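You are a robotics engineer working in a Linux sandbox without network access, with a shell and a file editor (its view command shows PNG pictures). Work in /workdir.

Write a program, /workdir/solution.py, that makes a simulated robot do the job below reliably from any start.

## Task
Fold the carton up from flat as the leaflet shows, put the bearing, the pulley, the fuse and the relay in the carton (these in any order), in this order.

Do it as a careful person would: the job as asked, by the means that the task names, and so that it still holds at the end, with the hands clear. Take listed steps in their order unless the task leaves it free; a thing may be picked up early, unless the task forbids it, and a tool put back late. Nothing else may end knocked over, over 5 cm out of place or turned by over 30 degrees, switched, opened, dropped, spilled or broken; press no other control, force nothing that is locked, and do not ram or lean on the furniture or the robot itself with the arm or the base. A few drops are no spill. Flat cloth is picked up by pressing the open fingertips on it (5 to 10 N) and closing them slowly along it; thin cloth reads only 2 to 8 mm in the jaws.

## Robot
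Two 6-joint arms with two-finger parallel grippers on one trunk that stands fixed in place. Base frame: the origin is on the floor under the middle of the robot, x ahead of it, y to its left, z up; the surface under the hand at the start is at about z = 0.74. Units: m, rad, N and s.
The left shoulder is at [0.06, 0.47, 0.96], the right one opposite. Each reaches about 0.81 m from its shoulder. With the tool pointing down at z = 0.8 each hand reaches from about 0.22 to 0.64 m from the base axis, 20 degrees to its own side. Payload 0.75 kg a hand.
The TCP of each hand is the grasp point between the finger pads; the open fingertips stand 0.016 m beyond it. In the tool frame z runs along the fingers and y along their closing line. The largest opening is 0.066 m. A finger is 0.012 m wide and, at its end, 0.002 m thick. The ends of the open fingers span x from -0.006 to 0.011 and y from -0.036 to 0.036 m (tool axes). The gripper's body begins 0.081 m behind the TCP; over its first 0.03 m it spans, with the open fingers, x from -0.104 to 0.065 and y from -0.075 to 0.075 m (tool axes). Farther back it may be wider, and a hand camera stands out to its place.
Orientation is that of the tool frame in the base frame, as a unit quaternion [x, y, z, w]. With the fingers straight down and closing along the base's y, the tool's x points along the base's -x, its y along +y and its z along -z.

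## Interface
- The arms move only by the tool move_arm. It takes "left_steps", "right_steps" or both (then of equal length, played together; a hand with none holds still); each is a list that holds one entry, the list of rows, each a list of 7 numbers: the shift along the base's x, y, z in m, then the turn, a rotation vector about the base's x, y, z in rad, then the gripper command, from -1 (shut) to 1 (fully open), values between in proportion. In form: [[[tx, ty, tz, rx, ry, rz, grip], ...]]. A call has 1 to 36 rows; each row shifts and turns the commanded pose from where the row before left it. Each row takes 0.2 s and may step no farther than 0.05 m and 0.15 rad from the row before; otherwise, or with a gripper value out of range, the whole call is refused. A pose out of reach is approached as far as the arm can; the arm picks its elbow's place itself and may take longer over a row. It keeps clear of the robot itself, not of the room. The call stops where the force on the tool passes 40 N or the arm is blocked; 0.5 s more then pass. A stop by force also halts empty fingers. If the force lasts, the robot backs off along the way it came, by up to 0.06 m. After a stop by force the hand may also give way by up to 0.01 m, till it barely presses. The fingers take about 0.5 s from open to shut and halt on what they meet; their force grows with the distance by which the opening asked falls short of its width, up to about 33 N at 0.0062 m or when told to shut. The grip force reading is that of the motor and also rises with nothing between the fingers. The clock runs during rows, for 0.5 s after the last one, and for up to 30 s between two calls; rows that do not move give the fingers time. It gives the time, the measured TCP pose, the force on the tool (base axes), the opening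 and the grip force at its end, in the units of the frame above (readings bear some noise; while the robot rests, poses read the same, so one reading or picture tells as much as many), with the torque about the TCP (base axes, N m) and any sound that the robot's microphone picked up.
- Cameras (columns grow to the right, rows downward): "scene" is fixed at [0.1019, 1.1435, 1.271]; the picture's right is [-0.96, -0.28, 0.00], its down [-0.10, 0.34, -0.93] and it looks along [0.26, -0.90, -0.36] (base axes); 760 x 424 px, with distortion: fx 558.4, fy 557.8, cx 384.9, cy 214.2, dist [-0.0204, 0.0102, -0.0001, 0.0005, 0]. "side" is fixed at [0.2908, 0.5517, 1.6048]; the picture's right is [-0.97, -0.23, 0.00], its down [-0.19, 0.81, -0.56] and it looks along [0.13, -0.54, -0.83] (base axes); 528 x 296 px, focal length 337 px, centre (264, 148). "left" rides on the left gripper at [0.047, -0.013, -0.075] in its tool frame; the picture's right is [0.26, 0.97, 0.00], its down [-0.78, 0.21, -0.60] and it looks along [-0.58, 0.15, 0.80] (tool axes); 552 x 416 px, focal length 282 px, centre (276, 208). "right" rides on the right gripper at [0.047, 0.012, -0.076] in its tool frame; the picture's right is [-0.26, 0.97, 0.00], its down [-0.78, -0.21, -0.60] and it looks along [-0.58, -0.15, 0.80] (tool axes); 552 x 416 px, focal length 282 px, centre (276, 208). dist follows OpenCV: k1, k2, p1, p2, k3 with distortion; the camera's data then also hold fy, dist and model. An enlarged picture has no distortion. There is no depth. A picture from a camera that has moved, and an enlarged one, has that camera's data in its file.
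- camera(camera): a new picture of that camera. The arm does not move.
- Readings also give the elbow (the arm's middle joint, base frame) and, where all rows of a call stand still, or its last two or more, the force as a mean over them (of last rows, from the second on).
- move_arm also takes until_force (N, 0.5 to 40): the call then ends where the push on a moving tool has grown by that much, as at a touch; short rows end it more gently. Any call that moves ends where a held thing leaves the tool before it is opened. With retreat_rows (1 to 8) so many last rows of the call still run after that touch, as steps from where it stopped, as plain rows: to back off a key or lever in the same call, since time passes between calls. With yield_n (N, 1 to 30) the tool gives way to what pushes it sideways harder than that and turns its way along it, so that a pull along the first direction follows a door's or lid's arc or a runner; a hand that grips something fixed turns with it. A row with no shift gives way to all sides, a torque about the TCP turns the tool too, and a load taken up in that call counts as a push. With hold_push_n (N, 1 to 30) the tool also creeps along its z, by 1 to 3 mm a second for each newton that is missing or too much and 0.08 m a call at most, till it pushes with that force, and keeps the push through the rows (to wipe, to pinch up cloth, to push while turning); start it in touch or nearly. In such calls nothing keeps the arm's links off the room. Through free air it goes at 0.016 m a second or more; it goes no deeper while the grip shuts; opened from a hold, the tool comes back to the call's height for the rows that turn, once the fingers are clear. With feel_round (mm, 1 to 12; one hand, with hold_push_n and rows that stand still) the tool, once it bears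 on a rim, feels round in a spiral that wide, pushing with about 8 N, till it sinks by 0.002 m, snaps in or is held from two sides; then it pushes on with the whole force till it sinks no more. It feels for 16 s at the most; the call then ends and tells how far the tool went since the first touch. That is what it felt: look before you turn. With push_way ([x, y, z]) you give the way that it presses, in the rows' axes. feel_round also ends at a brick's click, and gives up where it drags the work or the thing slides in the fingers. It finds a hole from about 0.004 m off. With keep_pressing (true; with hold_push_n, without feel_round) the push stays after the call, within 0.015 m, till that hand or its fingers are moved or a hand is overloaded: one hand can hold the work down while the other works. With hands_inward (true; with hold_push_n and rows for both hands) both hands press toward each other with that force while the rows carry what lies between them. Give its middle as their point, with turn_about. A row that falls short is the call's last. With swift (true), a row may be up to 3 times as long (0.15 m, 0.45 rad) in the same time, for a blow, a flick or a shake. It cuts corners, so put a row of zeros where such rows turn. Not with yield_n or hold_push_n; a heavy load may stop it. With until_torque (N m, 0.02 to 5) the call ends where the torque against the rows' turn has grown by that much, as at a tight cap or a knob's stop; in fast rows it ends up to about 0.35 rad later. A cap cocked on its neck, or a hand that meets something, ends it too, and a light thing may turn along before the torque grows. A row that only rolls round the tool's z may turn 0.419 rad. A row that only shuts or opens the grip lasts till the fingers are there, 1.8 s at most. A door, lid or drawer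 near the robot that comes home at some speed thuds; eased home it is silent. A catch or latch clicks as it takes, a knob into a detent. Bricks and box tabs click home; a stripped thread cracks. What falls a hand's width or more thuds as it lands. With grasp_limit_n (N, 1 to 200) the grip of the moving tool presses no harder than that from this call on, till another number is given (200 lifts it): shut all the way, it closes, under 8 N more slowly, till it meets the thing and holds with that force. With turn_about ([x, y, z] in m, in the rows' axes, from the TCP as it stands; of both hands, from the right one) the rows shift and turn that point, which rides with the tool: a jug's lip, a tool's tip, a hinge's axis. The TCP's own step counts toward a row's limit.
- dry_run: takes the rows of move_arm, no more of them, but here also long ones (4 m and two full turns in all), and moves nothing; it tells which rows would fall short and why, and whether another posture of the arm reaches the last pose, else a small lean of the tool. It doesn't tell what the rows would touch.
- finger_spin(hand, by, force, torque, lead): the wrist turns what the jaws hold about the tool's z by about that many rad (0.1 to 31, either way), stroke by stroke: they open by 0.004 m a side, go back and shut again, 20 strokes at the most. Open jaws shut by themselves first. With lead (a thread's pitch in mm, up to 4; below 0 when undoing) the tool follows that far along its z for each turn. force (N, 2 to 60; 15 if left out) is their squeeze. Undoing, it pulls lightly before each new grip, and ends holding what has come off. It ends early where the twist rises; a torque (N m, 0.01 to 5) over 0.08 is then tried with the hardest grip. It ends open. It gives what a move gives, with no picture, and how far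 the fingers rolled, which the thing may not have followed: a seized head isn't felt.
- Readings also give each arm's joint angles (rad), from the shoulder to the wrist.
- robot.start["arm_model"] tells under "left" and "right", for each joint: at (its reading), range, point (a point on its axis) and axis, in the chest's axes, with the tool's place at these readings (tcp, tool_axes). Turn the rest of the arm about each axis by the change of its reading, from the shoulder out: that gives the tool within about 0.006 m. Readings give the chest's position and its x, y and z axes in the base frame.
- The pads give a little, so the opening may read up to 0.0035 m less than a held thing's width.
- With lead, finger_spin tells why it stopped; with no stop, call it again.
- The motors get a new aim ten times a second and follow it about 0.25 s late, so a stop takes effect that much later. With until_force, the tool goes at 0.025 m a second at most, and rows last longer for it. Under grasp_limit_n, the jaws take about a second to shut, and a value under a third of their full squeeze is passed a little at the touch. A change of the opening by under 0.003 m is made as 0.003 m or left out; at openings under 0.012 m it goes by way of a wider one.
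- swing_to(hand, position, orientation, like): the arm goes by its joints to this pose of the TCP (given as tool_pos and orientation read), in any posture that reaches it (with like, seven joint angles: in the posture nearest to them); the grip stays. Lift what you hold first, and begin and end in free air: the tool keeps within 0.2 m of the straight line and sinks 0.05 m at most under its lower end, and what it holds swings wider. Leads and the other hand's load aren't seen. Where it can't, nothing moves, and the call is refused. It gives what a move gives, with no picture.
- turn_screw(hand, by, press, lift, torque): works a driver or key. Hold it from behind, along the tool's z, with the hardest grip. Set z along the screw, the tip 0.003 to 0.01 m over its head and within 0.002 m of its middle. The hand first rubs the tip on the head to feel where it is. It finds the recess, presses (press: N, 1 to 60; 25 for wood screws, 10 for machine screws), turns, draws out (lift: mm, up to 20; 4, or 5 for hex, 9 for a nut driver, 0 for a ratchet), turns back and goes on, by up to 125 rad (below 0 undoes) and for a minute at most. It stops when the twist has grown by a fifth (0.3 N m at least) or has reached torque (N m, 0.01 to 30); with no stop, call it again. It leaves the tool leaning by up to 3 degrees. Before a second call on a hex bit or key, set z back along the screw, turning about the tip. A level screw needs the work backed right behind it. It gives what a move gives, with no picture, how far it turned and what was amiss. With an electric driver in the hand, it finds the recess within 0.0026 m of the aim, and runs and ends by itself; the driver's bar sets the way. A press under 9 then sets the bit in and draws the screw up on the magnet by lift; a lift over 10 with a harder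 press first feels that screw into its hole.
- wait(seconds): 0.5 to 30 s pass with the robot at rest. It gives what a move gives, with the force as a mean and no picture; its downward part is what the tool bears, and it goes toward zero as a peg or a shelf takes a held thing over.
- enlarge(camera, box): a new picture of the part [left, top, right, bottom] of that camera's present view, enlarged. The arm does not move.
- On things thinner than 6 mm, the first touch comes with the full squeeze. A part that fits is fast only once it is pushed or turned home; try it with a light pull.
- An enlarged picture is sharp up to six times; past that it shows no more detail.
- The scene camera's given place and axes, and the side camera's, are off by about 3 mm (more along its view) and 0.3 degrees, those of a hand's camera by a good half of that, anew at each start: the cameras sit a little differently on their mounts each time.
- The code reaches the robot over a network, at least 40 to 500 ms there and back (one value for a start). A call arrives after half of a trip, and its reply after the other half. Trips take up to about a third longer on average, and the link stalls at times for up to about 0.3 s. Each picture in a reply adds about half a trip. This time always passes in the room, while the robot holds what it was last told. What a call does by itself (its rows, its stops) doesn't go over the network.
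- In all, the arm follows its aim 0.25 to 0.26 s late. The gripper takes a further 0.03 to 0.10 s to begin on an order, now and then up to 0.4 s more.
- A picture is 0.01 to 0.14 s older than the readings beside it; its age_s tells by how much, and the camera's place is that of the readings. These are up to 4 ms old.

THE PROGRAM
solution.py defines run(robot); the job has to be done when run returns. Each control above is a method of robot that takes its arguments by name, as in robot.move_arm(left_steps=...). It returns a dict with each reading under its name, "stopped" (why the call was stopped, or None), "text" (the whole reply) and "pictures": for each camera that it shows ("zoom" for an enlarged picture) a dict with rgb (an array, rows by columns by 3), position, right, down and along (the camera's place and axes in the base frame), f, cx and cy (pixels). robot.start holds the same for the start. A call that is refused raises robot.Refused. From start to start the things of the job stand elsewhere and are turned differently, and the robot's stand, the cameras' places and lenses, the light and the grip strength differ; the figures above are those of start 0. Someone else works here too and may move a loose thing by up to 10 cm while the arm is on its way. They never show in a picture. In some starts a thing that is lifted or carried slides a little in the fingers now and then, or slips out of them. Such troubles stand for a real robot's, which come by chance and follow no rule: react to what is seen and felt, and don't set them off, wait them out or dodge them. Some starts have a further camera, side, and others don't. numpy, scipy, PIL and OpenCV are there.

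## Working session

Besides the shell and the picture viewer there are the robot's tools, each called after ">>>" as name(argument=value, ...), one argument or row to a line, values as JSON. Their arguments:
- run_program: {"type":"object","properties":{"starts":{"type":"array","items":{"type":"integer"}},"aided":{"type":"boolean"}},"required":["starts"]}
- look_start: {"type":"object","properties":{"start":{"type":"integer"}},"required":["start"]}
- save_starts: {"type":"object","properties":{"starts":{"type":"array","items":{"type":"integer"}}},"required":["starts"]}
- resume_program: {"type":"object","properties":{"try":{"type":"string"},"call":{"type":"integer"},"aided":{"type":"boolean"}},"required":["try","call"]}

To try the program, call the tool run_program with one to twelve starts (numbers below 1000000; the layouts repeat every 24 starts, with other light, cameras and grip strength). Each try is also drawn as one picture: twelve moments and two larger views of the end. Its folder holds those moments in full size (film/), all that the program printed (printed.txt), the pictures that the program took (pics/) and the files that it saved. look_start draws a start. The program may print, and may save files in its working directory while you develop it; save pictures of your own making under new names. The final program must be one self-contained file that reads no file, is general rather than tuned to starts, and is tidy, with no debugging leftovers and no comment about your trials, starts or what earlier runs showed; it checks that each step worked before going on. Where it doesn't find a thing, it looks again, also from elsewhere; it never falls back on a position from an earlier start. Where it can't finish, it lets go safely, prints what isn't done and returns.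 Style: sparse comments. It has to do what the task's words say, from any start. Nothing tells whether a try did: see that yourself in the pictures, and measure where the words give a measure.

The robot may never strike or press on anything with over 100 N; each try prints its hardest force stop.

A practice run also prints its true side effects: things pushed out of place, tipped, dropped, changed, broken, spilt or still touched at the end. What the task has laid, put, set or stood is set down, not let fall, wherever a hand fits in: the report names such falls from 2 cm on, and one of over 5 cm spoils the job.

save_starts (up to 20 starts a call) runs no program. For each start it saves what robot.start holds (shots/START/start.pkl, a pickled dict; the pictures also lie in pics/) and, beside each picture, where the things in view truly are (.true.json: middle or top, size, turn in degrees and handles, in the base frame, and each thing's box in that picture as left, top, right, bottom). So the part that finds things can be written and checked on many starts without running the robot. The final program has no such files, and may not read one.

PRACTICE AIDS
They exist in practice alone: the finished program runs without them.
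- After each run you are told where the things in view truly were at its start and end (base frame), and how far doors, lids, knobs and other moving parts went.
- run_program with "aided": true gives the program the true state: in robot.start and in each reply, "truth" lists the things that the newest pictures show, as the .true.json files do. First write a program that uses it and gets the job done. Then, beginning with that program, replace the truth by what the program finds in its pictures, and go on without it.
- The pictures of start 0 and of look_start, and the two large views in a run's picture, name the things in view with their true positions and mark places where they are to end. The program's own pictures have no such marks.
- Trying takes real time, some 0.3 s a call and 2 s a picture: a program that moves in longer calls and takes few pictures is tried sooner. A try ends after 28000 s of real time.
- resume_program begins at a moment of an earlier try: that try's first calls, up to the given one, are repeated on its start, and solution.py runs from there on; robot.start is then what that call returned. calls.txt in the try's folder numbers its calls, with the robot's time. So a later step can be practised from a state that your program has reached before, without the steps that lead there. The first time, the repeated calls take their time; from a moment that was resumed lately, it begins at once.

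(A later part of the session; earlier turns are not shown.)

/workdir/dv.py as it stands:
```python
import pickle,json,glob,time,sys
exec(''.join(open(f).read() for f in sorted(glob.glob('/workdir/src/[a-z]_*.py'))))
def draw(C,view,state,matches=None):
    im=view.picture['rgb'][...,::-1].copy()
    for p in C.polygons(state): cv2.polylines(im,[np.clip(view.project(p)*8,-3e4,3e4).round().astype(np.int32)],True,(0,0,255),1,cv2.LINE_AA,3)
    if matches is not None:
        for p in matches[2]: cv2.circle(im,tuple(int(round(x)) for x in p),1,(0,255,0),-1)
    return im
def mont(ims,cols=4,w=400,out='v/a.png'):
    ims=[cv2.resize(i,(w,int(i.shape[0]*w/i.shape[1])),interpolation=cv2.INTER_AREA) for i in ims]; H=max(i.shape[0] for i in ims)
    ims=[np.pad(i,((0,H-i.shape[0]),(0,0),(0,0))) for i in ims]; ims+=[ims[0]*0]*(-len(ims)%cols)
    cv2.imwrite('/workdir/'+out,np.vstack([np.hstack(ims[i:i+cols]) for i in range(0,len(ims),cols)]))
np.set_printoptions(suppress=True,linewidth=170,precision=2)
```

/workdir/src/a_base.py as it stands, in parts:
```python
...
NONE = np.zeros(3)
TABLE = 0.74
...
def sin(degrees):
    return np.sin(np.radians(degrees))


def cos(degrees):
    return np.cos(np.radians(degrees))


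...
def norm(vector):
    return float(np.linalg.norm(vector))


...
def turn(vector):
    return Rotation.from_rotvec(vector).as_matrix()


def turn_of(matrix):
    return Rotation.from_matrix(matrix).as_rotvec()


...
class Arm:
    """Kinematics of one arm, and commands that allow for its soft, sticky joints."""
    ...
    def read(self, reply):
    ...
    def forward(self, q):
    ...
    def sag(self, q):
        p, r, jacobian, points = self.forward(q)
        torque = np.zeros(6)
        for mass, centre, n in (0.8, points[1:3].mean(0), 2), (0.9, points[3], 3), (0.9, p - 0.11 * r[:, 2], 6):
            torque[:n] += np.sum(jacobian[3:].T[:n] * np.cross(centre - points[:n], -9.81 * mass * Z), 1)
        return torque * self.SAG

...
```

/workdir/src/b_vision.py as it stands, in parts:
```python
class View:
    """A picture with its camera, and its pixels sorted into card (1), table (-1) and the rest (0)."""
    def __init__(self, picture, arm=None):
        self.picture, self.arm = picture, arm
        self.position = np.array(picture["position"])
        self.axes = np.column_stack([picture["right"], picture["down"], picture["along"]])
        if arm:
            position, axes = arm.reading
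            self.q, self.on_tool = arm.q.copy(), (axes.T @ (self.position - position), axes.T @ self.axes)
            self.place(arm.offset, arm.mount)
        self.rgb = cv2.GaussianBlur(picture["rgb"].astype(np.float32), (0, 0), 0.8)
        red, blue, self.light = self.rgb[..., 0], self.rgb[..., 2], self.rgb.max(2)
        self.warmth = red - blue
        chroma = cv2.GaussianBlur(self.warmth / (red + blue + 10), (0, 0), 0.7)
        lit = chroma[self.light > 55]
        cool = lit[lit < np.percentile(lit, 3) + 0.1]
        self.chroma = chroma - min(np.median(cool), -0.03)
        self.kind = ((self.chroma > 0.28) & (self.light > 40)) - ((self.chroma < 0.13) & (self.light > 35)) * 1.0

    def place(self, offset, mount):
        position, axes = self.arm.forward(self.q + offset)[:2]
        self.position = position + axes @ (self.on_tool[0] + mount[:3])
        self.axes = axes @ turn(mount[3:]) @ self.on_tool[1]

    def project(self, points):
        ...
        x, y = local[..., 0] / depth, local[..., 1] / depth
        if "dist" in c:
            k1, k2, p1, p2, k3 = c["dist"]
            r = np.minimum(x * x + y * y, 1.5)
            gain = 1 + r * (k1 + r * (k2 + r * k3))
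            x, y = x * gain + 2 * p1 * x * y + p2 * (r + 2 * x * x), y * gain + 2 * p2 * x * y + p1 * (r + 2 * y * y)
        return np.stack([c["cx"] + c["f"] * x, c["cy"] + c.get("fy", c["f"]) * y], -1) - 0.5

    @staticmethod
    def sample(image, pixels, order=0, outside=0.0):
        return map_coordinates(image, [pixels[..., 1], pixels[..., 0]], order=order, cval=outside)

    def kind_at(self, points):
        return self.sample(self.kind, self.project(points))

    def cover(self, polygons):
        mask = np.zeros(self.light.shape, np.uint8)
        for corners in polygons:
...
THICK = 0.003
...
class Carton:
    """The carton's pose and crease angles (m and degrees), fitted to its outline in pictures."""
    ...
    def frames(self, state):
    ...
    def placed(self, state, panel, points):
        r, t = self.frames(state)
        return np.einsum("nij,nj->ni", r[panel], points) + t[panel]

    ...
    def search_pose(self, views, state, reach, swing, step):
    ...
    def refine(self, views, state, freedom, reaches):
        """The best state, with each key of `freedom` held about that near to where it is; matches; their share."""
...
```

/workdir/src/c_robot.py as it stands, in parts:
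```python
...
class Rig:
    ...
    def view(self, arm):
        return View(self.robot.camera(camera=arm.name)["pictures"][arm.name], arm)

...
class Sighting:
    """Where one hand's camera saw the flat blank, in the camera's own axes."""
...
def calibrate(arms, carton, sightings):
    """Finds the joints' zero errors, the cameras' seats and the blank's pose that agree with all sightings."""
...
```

View /workdir/v/a.png

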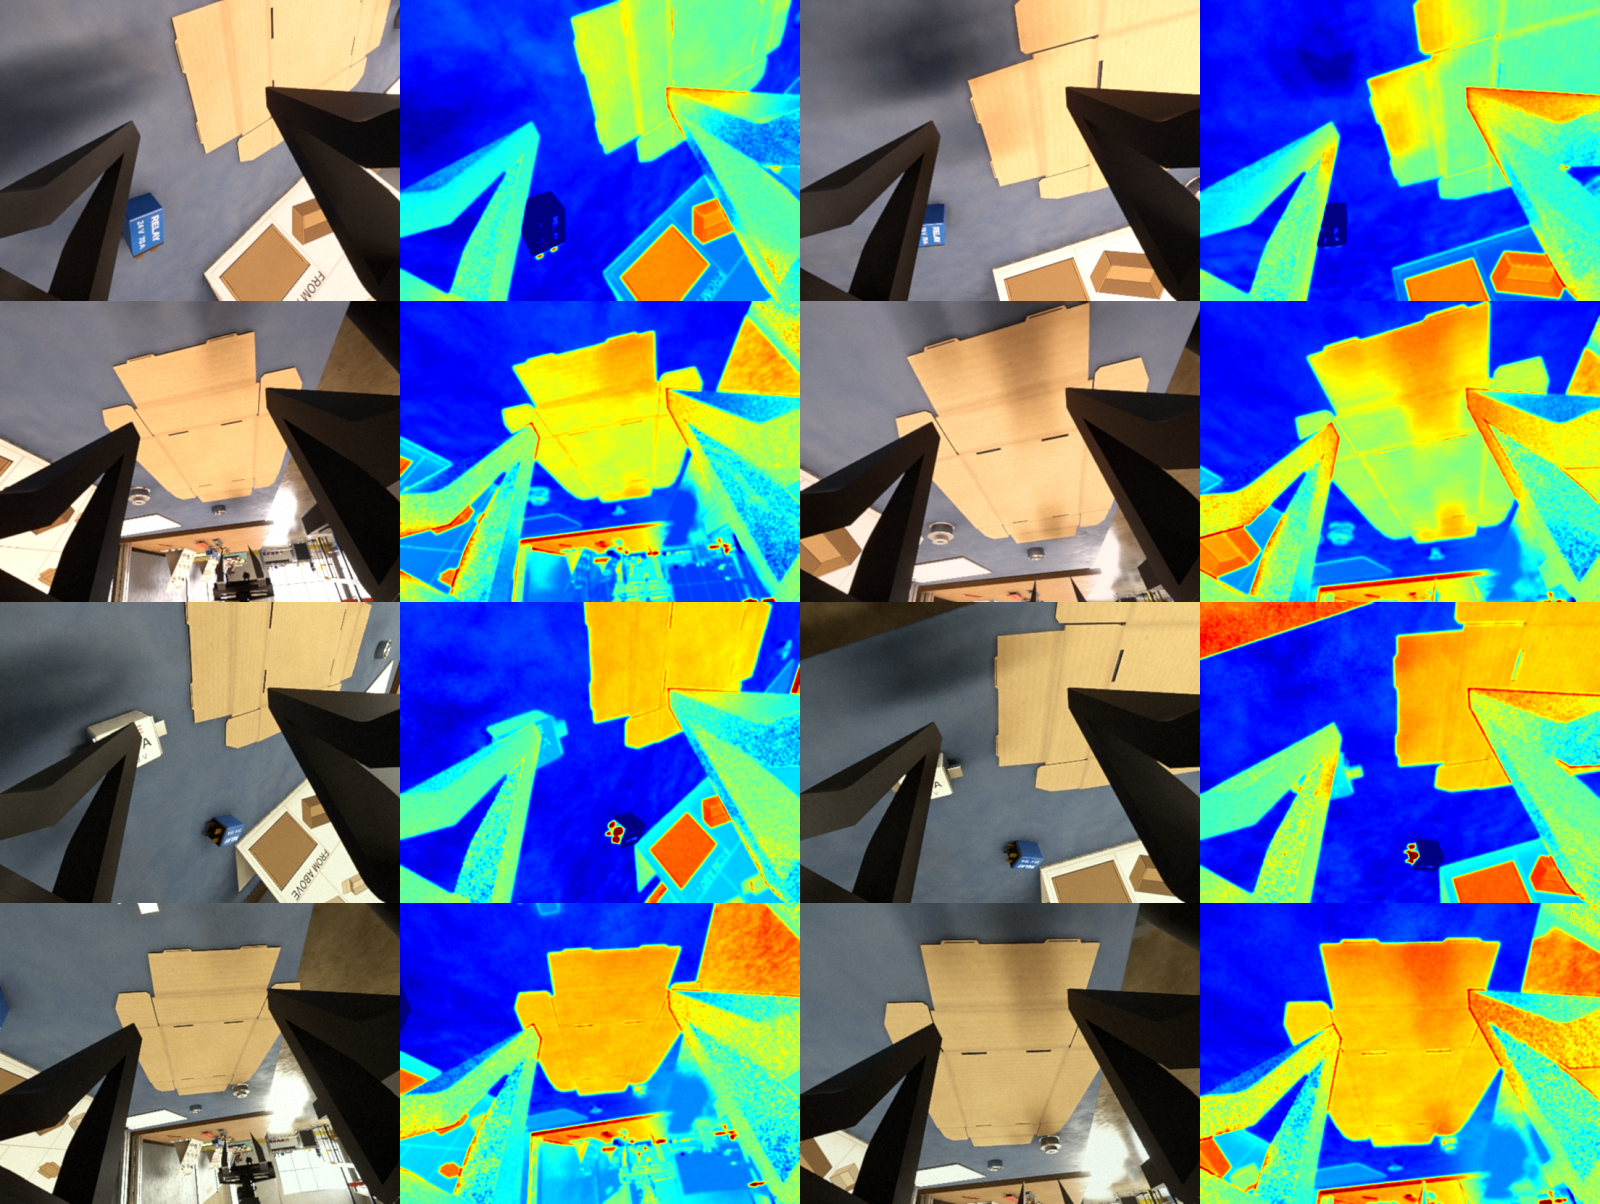

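```bash
cd /workdir && python3 - <<'E'
s=open('src/b_vision.py').read()
old=s[s.index("        lit = chroma[self.light > 55]"):s.index("    def place(self, offset, mount):")]
new='''        lit = self.light > 55
        cool = lit & (chroma < np.percentile(chroma[lit], 5) + 0.1)
        self.chroma = chroma - min(np.median(chroma[cool]), -0.03)
        self.level = np.median(self.light[cool])
        # Overexposed card looks paler.
        card = (self.chroma > np.interp(red, [240, 252], [0.28, 0.19])) & (self.light > 0.62 * self.level)
        self.kind = card - ((self.chroma < 0.13) & (self.light > 0.3 * self.level)) * 1.0

'''
open('src/b_vision.py','w').write(s.replace(old,new))
E
cat > s4.py <<'E'
from dv import *
out={}
for run in ('041_start3','042_start8','042_start15','042_start21'):
    D=pickle.load(open(f'runs/{run}/recs.pkl','rb')); st=D['start']
    arms={h:Arm(st,h) for h in('left','right')}
    C=Carton(); sv=View(st['pictures']['scene'])
    S=C.search_pose([sv],{**C.state,'x':.45},.2,90,.02); S=C.search_pose([sv],S,.024,8,.008); C.state=C.refine([sv],S,C.POSE,(5,3,2))[0]
    sight=[]; row=[]
    for r in [dict(h=h,pic=st['pictures'][h],q=a.q,reading=a.reading,n=0) for h,a in arms.items()]+D['recs'][4:-4]:
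        a=arms[r['h']]; a.q,a.reading=r['q'],r['reading']; v=View(r['pic'],a)
        S=C.search_pose([v],C.state,.07,12,.01); S,m,q=C.refine([v],S,{**C.POSE,'z':.02,'roll':5,'pitch':5},(24,16,10,6,4,3))
        row.append('%s%d/%.2f'%(r['h'][0],len(m[0][0]),q))
        if q>.8 and len(m[0][0])>60:
            s=Sighting(C,v,S,m[0]); s.matches=m[0]; s.S=S
            tr=[t for t in D['trace'] if t[0]==r['h'] and np.allclose(t[4],r['q'],atol=2e-4)]
            s.heading=tr[-1][5] if tr else np.zeros(6); sight.append(s)
    print(run,*row); print(calibrate(list(arms.values()),C,sight).round(1))
    T=D['recs'][-1]['truth']['carton']; print(T['centre'],T['yaw'],C['x'],C['y'],C['yaw'])
    out[run]=(C.state,[dict(h=s.view.arm.name,q=s.view.q,on=s.view.on_tool,seen=s.seen,mark=s.mark,heading=s.heading,matches=s.matches,pic={k:x for k,x in s.view.picture.items() if k!='rgb'}) for s in sight],T)
pickle.dump(out,open('cal.pkl','wb'))
E
python3 s4.py
```

```text
041_start3 l107/0.99 r147/0.98 l129/0.99 r127/0.92 l98/0.99 r107/0.93 l203/0.98 r177/0.97 l194/0.99 r149/0.97 l136/0.97 r96/0.97
[1.1 1.  0.6 1.  1.9 0.8 1.2 0.7 0.5 0.7 1.  1.4]
[0.465, -0.056, 0.741] -57.0 0.4601017513532119 -0.05880433873748679 31.952395099592902
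042_start8 l110/0.99 r86/1.00 l125/1.00 r117/0.97 l85/0.98 r84/0.99 l206/1.00 r231/1.00 l177/0.97 r213/0.98 l107/0.99 r129/0.99
[0.8 8.8 1.2 2.2 1.6 2.1 0.6 1.1 0.5 0.7 0.9 1.2]
[0.444, 0.073, 0.741] 90.0 0.4353674729422588 0.07268241799426757 0.6656366132314495
042_start15 l69/1.00 r161/0.99 l135/0.96 r114/0.99 l107/0.99 r92/0.98 l189/0.95 r220/0.97 l160/0.93 r202/0.99 l86/0.92 r131/0.98
[1.8 1.7 1.8 2.5 1.6 1.5 1.  1.4 0.8 0.9 1.9 1.9]
[0.499, 0.077, 0.741] 75.0 0.4932711279661237 0.0784035039829433 -14.456412408197897
042_start21 l119/0.99 r67/1.00 l96/0.97 r129/0.99 l82/0.99 r107/0.99 l168/0.95 r159/0.92 l119/0.93 r149/0.95 l70/0.77 r118/0.97
[2.1 1.5 1.  1.2 2.4 1.1 1.3 1.1 1.3 0.6 1.1]
[0.356, 0.002, 0.741] 58.0 0.3580258034594937 0.0003742587392512025 -32.49148586192364
```

```bash
cd /workdir && cat > s5.py <<'E'
from dv import *
D=pickle.load(open('cal.pkl','rb')); st=pickle.load(open('shots/0/start.pkl','rb'))
C=Carton()
def torque(a,q): return a.sag(q)/np.where(a.SAG>0,a.SAG,1)
data=[]
for run,(S,ss,T) in D.items():
    st=pickle.load(open(f'runs/{run}/recs.pkl','rb'))['start']; arms={h:Arm(st,h) for h in('left','right')}
    for s in ss:
        s['arm']=arms[s['h']]; s['tau']=torque(s['arm'],s['q'])
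        # covariance of the seen pose
        v=View.__new__(View); v.picture=s['pic']; pan,pts,pix,nor=s['matches']
        P=C.placed({**C.state,'x':0,'y':0,'yaw':90,'z':-TABLE-THICK/2},pan,pts)-s['mark']
        def res(d):
            v.position=NONE; v.axes=np.eye(3); return np.sum((v.project(s['seen'][0]+d[:3]+P@(turn(d[3:])@s['seen'][1]).T)-pix)*nor,1)
        r0=res(np.zeros(6)); ok=abs(r0)<1.5; J=np.array([res(e*1e-5)-r0 for e in np.eye(6)]).T[ok]/1e-5
        cov=np.linalg.inv(J.T@J)*1.5**2
        s['W']=np.linalg.inv(np.linalg.cholesky(cov+np.diag([.0007]*3+[.002]*3)**2)); s['sd']=np.sqrt(np.diag(cov))
    print(run,[(round(norm(s['sd'][:3])*1e3,1),round(np.degrees(norm(s['sd'][3:])),2)) for s in ss])
    data.append((S,ss,T))
spread=np.tile([.05]*6+[.0015]*3+[.003]*3,2)
def solve(use,truth=False):
    def errs(g):
        k=g[:12]*use; out=[]; raw=[]
        for i,(S,ss,T) in enumerate(data):
            p=g[12+i*27:12+i*27+27]; st={**S,'x':S['x']+p[0]*.01,'y':S['y']+p[1]*.01,'yaw':S['yaw']+p[2]}
            (ax,*_),(o,*_)=C.frames(st); val=(p[3:]*spread).reshape(2,12)
            for s in ss:
                x=val[int(s['h']=='right')]; pos,R=s['arm'].forward(s['q']+x[:6]+k[:6]*.002*s['tau']+k[6:]*.003*s['heading'])[:2]
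                cp=pos+R@(s['on'][0]+x[6:9]); cR=R@turn(x[9:])@s['on'][1]
                e=np.r_[s['seen'][0]-cR.T@(o+ax@s['mark']-cp),turn_of(s['seen'][1]@(cR.T@ax).T)]; raw.append(e); out.append(s['W']@e)
            out.append(p[3:])
            if truth: out.append(np.array([(st['x']-T['centre'][0])/.0005,(st['y']-T['centre'][1])/.0005,((st['yaw']-T['yaw'])%180-90)/.4]))
        return np.concatenate(out+[g[:12]*.2]),np.array(raw)
    f=least_squares(lambda g:errs(g)[0],np.zeros(12+27*len(data)),loss='soft_l1',f_scale=2)
    raw=errs(f.x)[1]
    print('use',use,'cost',round(f.cost,1),'k',f.x[:12]*use,'\n  pos rms',np.sqrt((raw[:,:3]**2).mean(0))*1e3,'rot med',np.degrees(np.median(abs(raw[:,3:]),0)))
    for i,(S,ss,T) in enumerate(data):
        p=f.x[12+i*27:12+i*27+27]; print('   ',np.array([(S['x']+p[0]*.01-T['centre'][0])*1e3,(S['y']+p[1]*.01-T['centre'][1])*1e3,(S['yaw']+p[2]-T['yaw'])%180-90]),np.degrees(p[3:9]*.05),np.degrees(p[15:21]*.05))
solve(np.zeros(12)); solve(np.r_[np.ones(6),np.zeros(6)]); solve(np.ones(12)); solve(np.ones(12),True)
E
time python3 s5.py
```

```text
041_start3 [(2.8, np.float64(2.41)), (3.0, np.float64(0.74)), (1.2, np.float64(0.34)), (1.1, np.float64(0.41)), (0.8, np.float64(0.9)), (2.3, np.float64(0.75)), (0.6, np.float64(0.23)), (0.5, np.float64(0.28)), (0.4, np.float64(0.19)), (0.5, np.float64(0.36)), (1.7, np.float64(0.39)), (1.2, np.float64(0.72))]
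042_start8 [(2.3, np.float64(1.47)), (3.3, np.float64(2.07)), (0.7, np.float64(0.41)), (0.8, np.float64(0.35)), (1.1, np.float64(0.84)), (1.1, np.float64(0.68)), (0.4, np.float64(0.2)), (0.5, np.float64(0.19)), (0.4, np.float64(0.19)), (0.4, np.float64(0.17)), (0.9, np.float64(0.62)), (2.4, np.float64(0.42))]
042_start15 [(2.7, np.float64(3.03)), (3.2, np.float64(0.89)), (0.9, np.float64(0.31)), (2.2, np.float64(0.41)), (1.7, np.float64(0.77)), (1.0, np.float64(0.72)), (0.5, np.float64(0.22)), (0.6, np.float64(0.22)), (0.4, np.float64(0.22)), (0.4, np.float64(0.19)), (1.3, np.float64(0.94)), (3.2, np.float64(0.51))]
042_start21 [(2.7, np.float64(1.3)), (5.7, np.float64(7.24)), (1.3, np.float64(0.64)), (1.0, np.float64(0.34)), (0.9, np.float64(0.66)), (0.8, np.float64(0.64)), (0.6, np.float64(0.5)), (0.8, np.float64(0.31)), (1.5, np.float64(0.76)), (0.8, np.float64(0.28)), (1.8, np.float64(0.51))]
use [0. 0. 0. 0. 0. 0. 0. 0. 0. 0. 0. 0.] cost 54.6 k [0. 0. 0. 0. 0. 0. 0. 0. 0. 0. 0. 0.] 
  pos rms [0.42 0.44 0.95] rot med [0.1  0.11 0.06]
    [-4.47 -2.89 -1.  ] [ 0.8   0.06  0.17 -0.69 -1.12  0.02] [-0.76 -0.2   0.42  1.41  1.44  0.76]
    [-8.57 -0.94  0.6 ] [-0.44 -0.7   0.98  2.07  0.86  0.6 ] [ 1.68  0.09  0.22 -4.31  1.18 -0.51]
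    [-4.83  0.76  0.47] [-0.26 -0.27  0.4   1.03  1.25  1.83] [ 0.49 -0.44  0.82 -0.19 -1.18 -0.78]
    [ 0.85 -0.97 -0.31] [ 1.07 -0.54  0.86 -1.71 -2.01  1.53] [-0.04  0.2  -0.39  0.07  0.17 -1.64]
use [1. 1. 1. 1. 1. 1. 0. 0. 0. 0. 0. 0.] cost 49.5 k [ 0.   -0.24  0.4   0.67 -3.76 -0.    0.   -0.   -0.   -0.    0.    0.  ] 
  pos rms [0.38 0.41 0.96] rot med [0.12 0.06 0.08]
    [-3.89 -2.93 -1.02] [ 0.76  0.46 -0.15 -0.67 -1.1  -0.02] [-0.79  0.16  0.11  1.4   1.47  0.77]
    [-8.07 -0.96  0.62] [-0.45 -0.33  0.67  2.07  0.88  0.63] [ 1.64  0.46 -0.1  -4.32  1.23 -0.54]
    [-4.28  0.68  0.49] [-0.28  0.07  0.1   1.04  1.25  1.84] [ 0.44 -0.06  0.5  -0.19 -1.14 -0.81]
    [ 1.77 -0.43 -0.35] [ 0.95 -0.22  0.55 -1.72 -1.96  1.4 ] [-0.07  0.63 -0.77  0.09  0.18 -1.63]
use [1. 1. 1. 1. 1. 1. 1. 1. 1. 1. 1. 1.] cost 47.7 k [ 0.   -0.22  0.22 -1.84 -2.58 -0.   -0.19 -0.15  0.05 -0.25 -0.02 -0.17] 
  pos rms [0.39 0.41 0.96] rot med [0.11 0.07 0.09]
    [-3.21 -2.81 -0.97] [ 0.71  0.52 -0.14 -0.7  -1.1  -0.04] [-0.79  0.31 -0.    1.35  1.52  0.75]
    [-7.29 -0.94  0.61] [-0.47 -0.21  0.6   2.01  0.91  0.62] [ 1.61  0.58 -0.14 -4.37  1.25 -0.57]
    [-3.51  0.85  0.47] [-0.29  0.23  0.01  0.97  1.27  1.83] [ 0.43  0.06  0.43 -0.24 -1.12 -0.82]
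    [ 2.24 -0.97 -0.39] [ 0.99 -0.07  0.45 -1.77 -1.94  1.4 ] [-0.16  0.62 -0.7   0.05  0.21 -1.68]
use [1. 1. 1. 1. 1. 1. 1. 1. 1. 1. 1. 1.] cost 66.6 k [ 0.   -0.25  0.06 -2.69 -1.71  0.   -0.41 -0.26  0.02 -0.46 -0.02 -0.59] 
  pos rms [0.46 0.5  1.04] rot med [0.13 0.12 0.08]
    [-0.2  -0.24 -0.62] [ 0.38  0.57 -0.08 -0.69 -1.08 -0.05] [-0.69  1.15 -1.16  1.26  1.97  0.69]
    [-0.78 -0.09  0.59] [-0.87  0.63 -0.57  1.87  1.36  0.43] [ 1.33  1.47 -1.33 -4.51  1.59 -0.67]
    [-0.3   0.11  0.33] [-0.33  0.88 -0.82  0.92  1.54  1.77] [ 0.22  0.39  0.07 -0.29 -0.98 -0.84]
    [ 0.25 -0.08 -0.18] [ 1.   -0.41  1.14 -1.71 -2.16  1.52] [ 0.06  0.64 -0.66  0.03  0.25 -1.69]
real	1m45.827s
user	1m52.806s
sys	0m0.108s
```

```bash
cd /workdir && cat > s6.py <<'E'
from dv import *
ims=[]
for run in ('041_start3','042_start8','042_start15','042_start21'):
    D=pickle.load(open(f'runs/{run}/recs.pkl','rb')); st=D['start']; arms={h:Arm(st,h) for h in('left','right')}
    for r,n in zip(D['recs'][-4:],('bearing','fuse','pulley','relay')):
        a=arms[r['h']]; a.q,a.reading,a.offset,a.mount=r['q'],r['reading'],r['off'],r['mount']; v=View(r['pic'],a)
        T=r['truth'][n]; x,y=v.project(np.array(T['centre'])).astype(int); y=max(y,70)
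        if run=='041_start3': print(T)
        box=np.s_[y-70:y+70,x-80:x+80]
        ims.append(cv2.resize(r['pic']['rgb'][...,::-1][box],None,fx=2,fy=2,interpolation=cv2.INTER_CUBIC))
        ims.append(cv2.resize(cv2.applyColorMap(np.clip((v.chroma+.35)/.7*255,0,255).astype(np.uint8),cv2.COLORMAP_JET)[box],None,fx=2,fy=2))
mont(ims,8,220)
E
python3 s6.py
```

```text
{'name': 'bearing', 'centre': [0.389, 0.422, 0.75], 'size': [0.047, 0.047, 0.021], 'yaw': -73.0, 'tilt': 0, 'foot_top_z': [0.74, 0.761]}
{'name': 'fuse', 'centre': [0.515, -0.346, 0.754], 'size': [0.079, 0.04, 0.029], 'yaw': -17.0, 'tilt': 0, 'foot_top_z': [0.74, 0.769]}
{'name': 'pulley', 'centre': [0.404, 0.302, 0.755], 'size': [0.05, 0.05, 0.031], 'yaw': 175.0, 'tilt': 0, 'foot_top_z': [0.74, 0.771]}
{'name': 'relay', 'centre': [0.548, -0.439, 0.756], 'size': [0.06, 0.034, 0.032], 'yaw': -1.0, 'tilt': 0, 'foot_top_z': [0.74, 0.772]}
```

View /workdir/v/a.png

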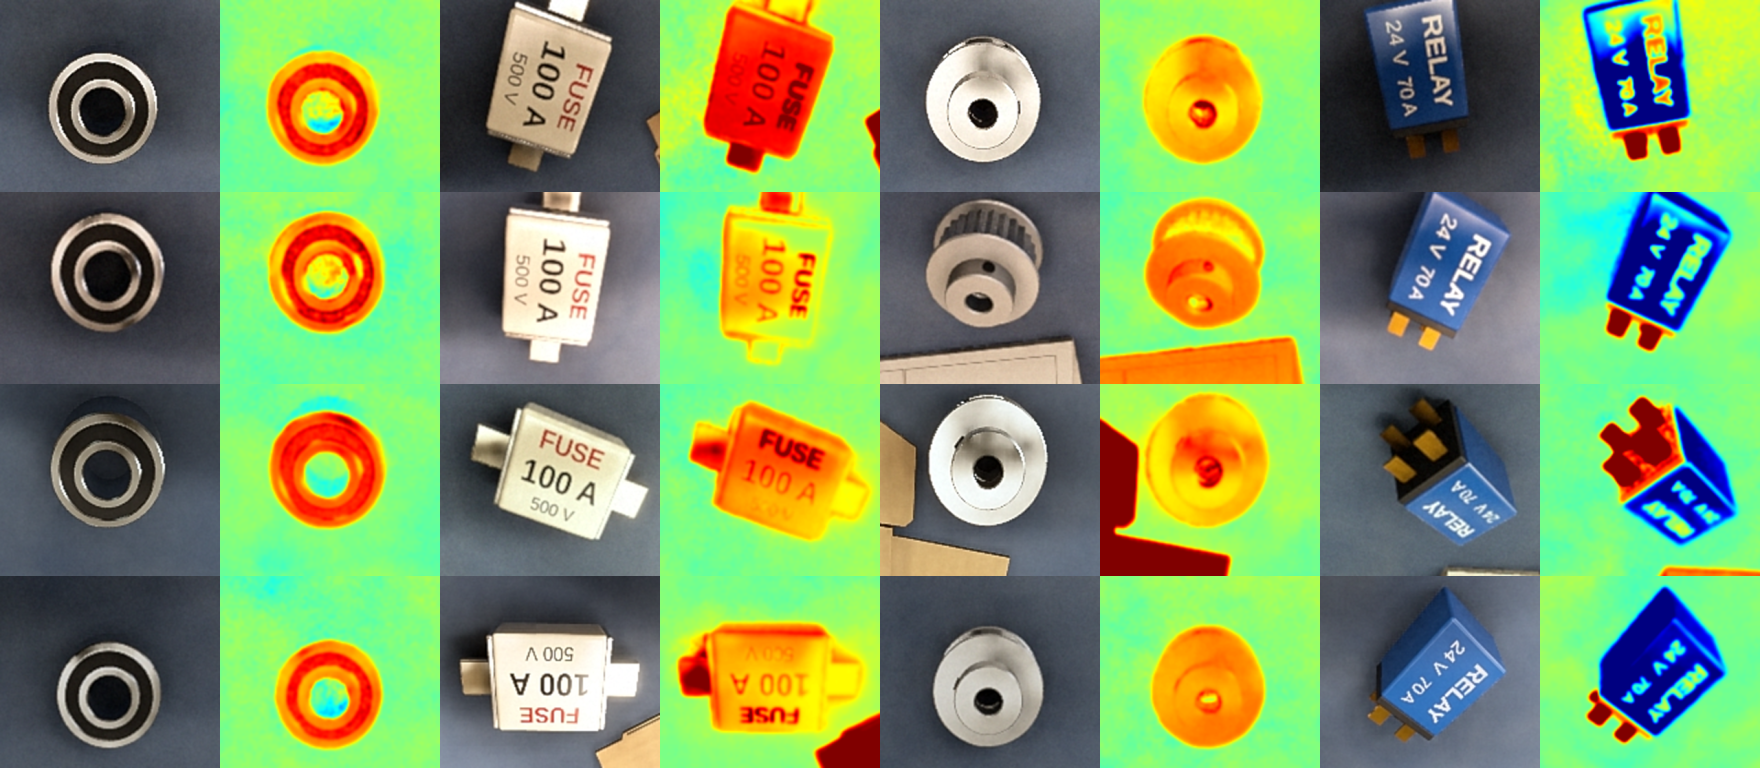

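```bash
cd /workdir && cat > s7.py <<'E'
from dv import *
for s in range(24):
    T={}
    for f in glob.glob(f'shots/{s}/pics/*.true.json'): T.update({t['name']:t for t in json.load(open(f))['things']})
    c=T['carton']; row='%2d c(%.2f %5.2f %3.0f)'%(s,*c['centre'][:2],c['yaw']%180-90)
    for n,y in(('bearing',.47),('pulley',.47),('fuse',-.47),('relay',-.47)):
        if n not in T: row+=' | %s ?'%n[0]; continue
        t=T[n]; d=np.array(t['centre'][:2])-[.06,y]; row+=' | %s(%.2f %5.2f) d%.2f'%(n[0],*t['centre'][:2],norm(d))
        if y<0: row+=' a%3.0f'%((t['yaw']-np.degrees(np.arctan2(d[1],d[0]))+90)%180-90)
    print(row,{tuple(T[n]['size']) for n in('bearing','pulley','fuse','relay') if n in T}-{(.047,.047,.021),(.05,.05,.031),(.079,.04,.029),(.06,.034,.032)} or '')
print(T.keys())
E
python3 s7.py; cat runs/039_start4/printed.txt | tail -5; ls runs/039_start4
```

```text
 0 c(0.38  0.03  13) | b(0.43  0.33) d0.40 | p(0.65  0.17) d0.66 | f(0.27 -0.36) d0.23 a  1 | r(0.46 -0.31) d0.43 a 76 
 1 c(0.52 -0.01  -2) | b(0.65  0.27) d0.62 | p(0.47  0.32) d0.44 | f(0.41 -0.44) d0.35 a 40 | r(0.59 -0.32) d0.55 a-36 
 2 c(0.49  0.03 -17) | b(0.48  0.42) d0.43 | p(0.42  0.27) d0.41 | f(0.41 -0.31) d0.38 a 48 | r(0.57 -0.32) d0.53 a 51 
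 3 c(0.47 -0.06  33) | b(0.39  0.42) d0.33 | p(0.40  0.30) d0.38 | f(0.52 -0.35) d0.47 a-32 | r(0.55 -0.44) d0.49 a -5 
 4 c(0.41 -0.01   2) | b(0.46  0.27) d0.44 | p(0.49  0.38) d0.44 | f(0.28 -0.35) d0.25 a-58 | r(0.63 -0.36) d0.58 a 16 
 5 c(0.46  0.03  -7) | b(0.56  0.38) d0.51 | p(0.34  0.30) d0.33 | f(0.50 -0.31) d0.46 a-49 | r(0.73 -0.33) d0.69 a 74 
 6 c(0.47  0.04 -16) | b(0.63  0.31) d0.59 | p(0.53  0.35) d0.49 | f(0.34 -0.25) d0.36 a 88 | r(0.43 -0.32) d0.40 a 55 
 7 c(0.42 -0.06  -4) | b(0.27  0.39) d0.22 | p(0.44  0.34) d0.40 | f(0.56 -0.30) d0.52 a 12 | r(0.28 -0.26) d0.30 a-86 
 8 c(0.44  0.07   0) | b(0.48  0.40) d0.42 | p(0.64  0.16) d0.66 | f(0.39 -0.40) d0.34 a-22 | r(0.55 -0.27) d0.53 a-41 
 9 c(0.46  0.06  15) | b(0.33  0.47) d0.27 | p(0.44  0.42) d0.38 | f(0.35 -0.43) d0.29 a-36 | r(0.58 -0.33) d0.54 a-36 
10 c(0.41 -0.01 -19) | b(0.31  0.42) d0.26 | p(0.35  0.31) d0.33 | f(0.39 -0.30) d0.37 a-47 | r(0.59 -0.39) d0.54 a-67 
11 c(0.49 -0.05   7) | b(0.46  0.41) d0.40 | p(0.50  0.31) d0.47 | f(0.48 -0.37) d0.44 a  0 | r(0.37 -0.32) d0.35 a-15 
12 c(0.47  0.05 -11) | b(0.40  0.31) d0.38 | p(0.52  0.33) d0.48 | f(0.46 -0.39) d0.40 a 19 | r(0.58 -0.35) d0.54 a 76 
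13 c(0.49  0.00  -8) | b(0.47  0.34) d0.43 | p(0.36  0.37) d0.32 | f(0.45 -0.34) d0.41 a 53 | r(0.44 -0.47) d0.38 a 51 
14 c(0.36  0.00   7) | b(0.28  0.40) d0.23 | p(0.43  0.31) d0.40 | f(0.38 -0.39) d0.33 a-89 | r(0.33 -0.28) d0.33 a 30 
15 c(0.50  0.08 -15) | b(0.62  0.46) d0.56 | p(0.44  0.32) d0.41 | f(0.48 -0.25) d0.47 a 56 | r(0.70 -0.19) d0.70 a 25 
16 c(0.43  0.10 -30) | b(0.50  0.45) d0.44 | p(0.58  0.34) d0.54 | f(0.33 -0.32) d0.31 a-86 | r(0.52 -0.26) d0.51 a-45 
17 c(0.41  0.07  22) | b(0.60  0.31) d0.57 | p(0.42  0.36) d0.37 | f(0.33 -0.32) d0.31 a 20 | r(0.45 -0.28) d0.43 a -7 
18 c(0.45  0.07   0) | b(0.37  0.34) d0.34 | p(0.55  0.34) d0.50 | f(0.35 -0.23) d0.37 a-64 | r(0.45 -0.27) d0.44 a-27 
19 c(0.36 -0.00  32) | b(0.41  0.48) d0.35 | p(0.29  0.30) d0.29 | f(0.59 -0.30) d0.55 a-44 | r(0.42 -0.45) d0.36 a 40 
20 c(0.48  0.05 -29) | b(0.57  0.41) d0.52 | p(0.39  0.30) d0.37 | f(0.60 -0.37) d0.55 a-80 | r(0.38 -0.42) d0.32 a-40 
21 c(0.36  0.00 -32) | b(0.26  0.40) d0.21 | p(0.34  0.31) d0.33 | f(0.26 -0.28) d0.28 a 75 | r(0.62 -0.34) d0.58 a-58 
22 c(0.39  0.04   3) | b(0.32  0.31) d0.30 | p(0.31  0.40) d0.26 | f(0.40 -0.37) d0.35 a 89 | r(0.62 -0.20) d0.63 a 11 
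23 c(0.47  0.09 -11) | b(0.32  0.35) d0.28 | p(0.54  0.34) d0.50 | f(0.46 -0.31) d0.43 a 22 | r(0.59 -0.28) d0.56 a 35 
dict_keys(['carton', 'bearing', 'carton inside', 'pulley', 'fuse', 'relay', 'carton right front ear', 'carton right wall top', 'carton right outer wall', 'carton right inner wall', 'carton left front ear', 'carton front wall', 'carton right back ear', 'carton left outer wall', 'carton left wall top', 'carton left inner wall'])
calls.txt
film
film.png
log.txt
pics
printed.txt
recs.pkl
solution.py
trace.pkl
```

```bash
cd /workdir && python3 - <<'E'
s=open('src/b_vision.py').read()
old=s[s.index("        self.chroma = chroma - min("):s.index("    def place(self, offset, mount):")]
new='''        # Overexposure takes the colour out.
        self.chroma = chroma - min(np.median(chroma[cool]), -0.03) + np.interp(red, [240, 252], [0, 0.09])
        self.level = np.median(self.light[cool])
        card = (self.chroma > 0.28) & (self.light > 0.62 * self.level)
        self.kind = card - ((self.chroma < 0.13) & (self.light > 0.3 * self.level)) * 1.0

'''
s=s.replace(old,new)
s=s.replace('''    @staticmethod
    def sample(image''','''    def ground(self, pixel, height):
        """The point at this height over the table that a hand's camera shows at the pixel."""
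        c = self.picture
        ray = self.axes @ [(pixel[0] + 0.5 - c["cx"]) / c["f"], (pixel[1] + 0.5 - c["cy"]) / c["f"], 1]
        return self.position + ray * (TABLE + height - self.position[2]) / ray[2]

    @staticmethod
    def sample(image''')
s+='''

def disc(radius, *heights):
    return np.array([(radius * cos(a), radius * sin(a), h) for a in range(0, 360, 15) for h in heights]) / 1000


def block(length, width, *heights):
    return np.array(list(itertools.product((-length / 2, length / 2), (-width / 2, width / 2), heights))) / 1000


CELL = 0.004
GRID = np.stack(np.meshgrid(np.arange(0.12, 0.86, CELL), np.arange(-0.7, 0.7, CELL), [TABLE], indexing="ij"), -1)[:, :, 0]


def around(image, radius):
    """Means over discs of GRID."""
    n = round(radius / CELL)
    kernel = np.hypot(*np.mgrid[-n:n + 1, -n:n + 1]) <= n
    return cv2.filter2D(image.astype(np.float32), -1, kernel / kernel.sum())


class Part:
    """A loose part: its body, what may stick out of that, its width in the jaws, and where it was last seen."""

    def __init__(self, name, body, trim, width):
        self.name, self.body, self.trim, self.width = name, body, trim, width
        self.round = len(body) > 8
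        self.place, self.yaw = None, 0.0

    def evidence(self, view):
        """1 for the part's colour, -1 for what it may lie on, 0 for the fingers."""
        if self.name == "relay":
            image = np.interp(view.chroma, [-0.15, -0.07, 0.08, 0.12, 0.3, 0.38], [1, -1, -1, 0, 0, -1])
        else:
            image = np.interp(view.chroma, [0.05, 0.11, 0.3, 0.38], [-1, 1, 1, -1])
        dark = (view.light < 0.62 * view.level) & (view.chroma > 0.08)
        _, patches = cv2.connectedComponents(cv2.morphologyEx(dark.astype(np.uint8), cv2.MORPH_OPEN, np.ones((5, 5))))
        return np.where(np.isin(patches, patches[-1]) & (patches > 0), 0, image).astype(np.float32)

    def match(self, view, evidence, place, yaw, reach):
        """How well the silhouette fits near this place, and where."""
        body, trim = (view.project(place + shape @ turn(np.radians(yaw) * Z).T) for shape in (self.body, self.trim))
        middle = place + self.body.mean(0)
        scale = view.picture["f"] / norm(middle - view.position)
        half, reach, centre = int(0.065 * scale), int(reach * scale), view.project(middle)
        mask = np.zeros((2, 2 * half + 1, 2 * half + 1), np.uint8)
        for layer, pixels in zip(mask, (body, trim)):
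            cv2.fillConvexPoly(layer, cv2.convexHull(np.int32(np.clip(pixels - centre + half, -999, 999) * 16)), 1, shift=4)
        depth, gap = (cv2.distanceTransform(m, cv2.DIST_L2, 3) / scale for m in (mask[0], 1 - mask[0]))
        inside, rim = mask[0] * np.where(depth < 0.005, 1, 0.3), (gap > 0) & (gap < 0.007) & (mask[1] == 0)
        template = (inside / inside.sum() - rim / max(rim.sum(), 1)).astype(np.float32) / 2
        size = 2 * (half + reach) + 1
        crop = cv2.warpAffine(evidence, np.c_[np.eye(2), half + reach - centre], (size, size))
        _, score, _, best = cv2.minMaxLoc(cv2.matchTemplate(crop, template, cv2.TM_CCORR))
        return score, view.ground(centre + best - reach, middle[2] - TABLE) - self.body.mean(0), yaw

    def banded(self, view, place):
        band, rim = (view.sample(view.light, view.project(place + disc(r, 20.5)), 1) for r in (17.5, 22))
        return np.median(band) < 0.7 * np.median(rim)

    def spot(self, view, floor=0.0):
        """The best (score, place, yaw) in this view."""
        evidence = self.evidence(view)
        above = view.sample(evidence, view.project(GRID + (floor + 0.018) * Z))
        promise = around(above > 0, 0.016) - around(above > 0, 0.056)
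        best = 0, None, 0
        for _ in range(4):
            cell = np.unravel_index(promise.argmax(), promise.shape)
            if promise[cell] < 0.25:
                break
            promise[np.linalg.norm(GRID - GRID[cell], axis=-1) < 0.04] = 0
            fit = 0, GRID[cell] + floor * Z, 0
            for turns, reach in (range(0, 180, 15), 0.016), (range(-9, 10, 3), 0.006):
                fit = max((self.match(view, evidence, fit[1], fit[2] + t, reach) for t in ([0] if self.round else turns)),
                          key=lambda f: f[0])
            if fit[0] > best[0] and (not self.round or self.banded(view, fit[1]) == (self.name == "bearing")):
                best = fit
        return best


def parts():
    return [Part("bearing", disc(23.5, 20.5), disc(24.5, 0, 20), 0.047),
            Part("pulley", np.r_[disc(25, 20), disc(14, 31)], disc(26, 0, 20), 0.05),
            Part("fuse", block(51, 40, 0, 29), block(82, 16, 10, 19), 0.04),
            Part("relay", block(43, 34, 0, 32), block(76, 34, 0, 32), 0.034)]
'''
open('src/b_vision.py','w').write(s)
E
cat > s8.py <<'E'
from dv import *
for run in ('041_start3','042_start8','042_start15','042_start21'):
    D=pickle.load(open(f'runs/{run}/recs.pkl','rb')); st=D['start']; arms={h:Arm(st,h) for h in('left','right')}
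    L={r['h']:r for r in D['recs']}; T=D['recs'][-1]['truth']; print(run)
    for i,r in enumerate(D['recs']):
        a=arms[r['h']]; a.q,a.reading,a.offset,a.mount=r['q'],r['reading'],L[r['h']]['off'],L[r['h']]['mount']; v=View(r['pic'],a); row=''; t0=time.time()
        for p in parts():
            sc,pl,yaw=p.spot(v)
            if sc>.5:
                e=((pl-T[p.name]['centre'])[:2]*1e3).round().astype(int)
                row+=' %s%s %.2f %s'%('!' if norm(e)>25 else '',p.name[0],sc,e)+('' if p.round else ' %d'%((yaw-T[p.name]['yaw']+90)%180-90))
        print(' ',i,r['h'][0],row)
print(time.time()-t0)
E
python3 s8.py
```

```text
041_start3
  0 l  p 0.57 [-1 -5]
  1 r 
  2 l  !p 0.51 [269 213]
  3 r  !p 0.85 [ 116 -654] f 0.69 [-1 -5] -1 r 0.86 [-16  -2] 1
  4 l  !p 0.56 [ 119 -660] f 0.75 [-7 -4] -1
  5 r  !p 0.52 [ 313 -350]
  6 l 
  7 r  !p 0.50 [ 317 -503] r 0.60 [-16  -4] 1
  8 l 
  9 r 
  10 l 
  11 r 
  12 l 
  13 r 
  14 l  b 0.91 [ 4 -4] p 0.65 [ 2 -3] !f 0.50 [-126  769] -34
  15 r  f 0.77 [-6 -3] -1 r 0.87 [-15  -2] -2
  16 l  b 0.54 [ 4 -4] p 0.98 [ 1 -4] !f 0.57 [-108  646] 53
  17 r  !p 0.51 [ 427 -645] !f 0.54 [293  -2] 29 r 0.57 [ 0 -3] -2
042_start8
  0 l 
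  1 r  !p 0.55 [-254 -563] f 0.61 [-6  2] 1
  2 l  b 0.66 [-8 -3] p 0.96 [-8 -2] !f 0.57 [235 556] 61
  3 r  r 0.74 [-13   5] 3
  4 l  r 0.84 [-14   6] -3
  5 r  !p 0.51 [  81 -127] r 0.64 [-17   4] 3
  6 l 
  7 r  r 0.56 [-15   5] 0
  8 l  !p 0.62 [-260 -577] f 0.73 [ -8 -10] 4 r 0.83 [-15   6] 12
  9 r  p 0.81 [-10  -1] !f 0.55 [239 561] 82
  10 l  f 0.55 [-6 14] -68 r 0.82 [-16   7] 9
  11 r  p 0.89 [-10  -1] !f 0.60 [243 560] 64
  12 l  r 0.89 [-16   5] -3
  13 r  !p 0.51 [-180  215]
  14 l  b 0.93 [-7 -3] !f 0.54 [ 77 787] -59
  15 r  !p 0.55 [-249 -561] f 0.83 [-6  0] 1
  16 l  p 0.98 [-7 -2] !f 0.57 [238 556] -86
  17 r  r 0.79 [-14   4] 0
042_start15
  0 l 
  1 r 
  2 l 
  3 r  r 0.53 [-3 10] -1
  4 l  p 0.81 [-6 -1]
  5 r  !p 0.61 [  35 -557] f 0.61 [-6  4] -2
  6 l  p 0.60 [-8 -2]
  7 r  r 0.64 [-3  9] 2
  8 l  !p 0.80 [  32 -589] f 0.81 [-5 -9] 1 r 0.81 [-3  9] -10
  9 r 
  10 l  !p 0.75 [  31 -579] f 0.81 [-6  4] 1 r 0.81 [-4 11] -4
  11 r 
  12 l 
  13 r  p 0.77 [-7 -7] !f 0.58 [-43 561] 1
  14 l  b 0.89 [-6 -3]
  15 r  !p 0.54 [  36 -555] f 0.86 [-5  4] 1 r 0.56 [-3  9] -1
  16 l  p 0.90 [-7 -2] !f 0.59 [-46 567] -5
  17 r  r 0.62 [ 1 13] -1
042_start21
  0 l  b 0.87 [ 8 -1] p 0.96 [ 7 -3] !f 0.58 [ 87 591] -49
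  1 r 
  2 l  !p 0.54 [398 258]
  3 r  !p 0.51 [ 305 -375] r 0.90 [-3  4] 1
  4 l  r 0.72 [-6  3] -8
  5 r  f 0.64 [2 0] -1
  6 l 
  7 r 
  8 l  r 0.68 [-9 14] 67
  9 r  p 0.83 [ 4 -8] !f 0.60 [ 86 590] -34
  10 l  !r 0.63 [-16  31] 61
  11 r  p 0.77 [  5 -11] !f 0.57 [ 89 595] -37
  12 l  r 0.67 [-10   4] -5
  13 r  p 0.80 [ 6 -5] !f 0.55 [ 88 589] -31
  14 l  b 0.91 [ 8 -2] p 0.81 [ 8 -3] !f 0.53 [ 82 588] -64
  15 r  !p 0.51 [ -71 -605] f 0.81 [2 0] -1 r 0.51 [-2  2] 1
  16 l  p 0.99 [ 7 -4] !f 0.58 [ 88 586] -1
  17 r  r 0.90 [-4  4] 1
0.3382377624511719
```

```bash
cd /workdir && cat > s9.py <<'E'
from dv import *
ims=[]
for run in ('041_start3','042_start8','042_start15','042_start21'):
    D=pickle.load(open(f'runs/{run}/recs.pkl','rb')); st=D['start']; arms={h:Arm(st,h) for h in('left','right')}
    for r,n in zip(D['recs'][-4:],('bearing','fuse','pulley','relay')):
        if n=='bearing': continue
        a=arms[r['h']]; a.q,a.reading,a.offset,a.mount=r['q'],r['reading'],r['off'],r['mount']; v=View(r['pic'],a)
        p=[p for p in parts() if p.name==n][0]; sc,pl,yaw=p.spot(v)
        x,y=v.project(pl+.015*Z).astype(int); y=max(y,70)
        im=cv2.resize(r['pic']['rgb'][...,::-1][y-70:y+70,x-80:x+80],None,fx=3,fy=3,interpolation=cv2.INTER_CUBIC)
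        for sh,col in((p.body,(0,0,255)),(p.trim,(0,255,0))):
            px=(v.project(pl+sh@turn(np.radians(yaw)*Z).T)-[x-80,y-70])*3+1
            cv2.polylines(im,[cv2.convexHull(np.int32(px))],True,col,1)
        cv2.putText(im,'%.2f'%sc,(5,25),0,.9,(0,255,255),2); ims.append(im)
mont(ims,6,300)
E
python3 s9.py
```

```text
(no output)
```

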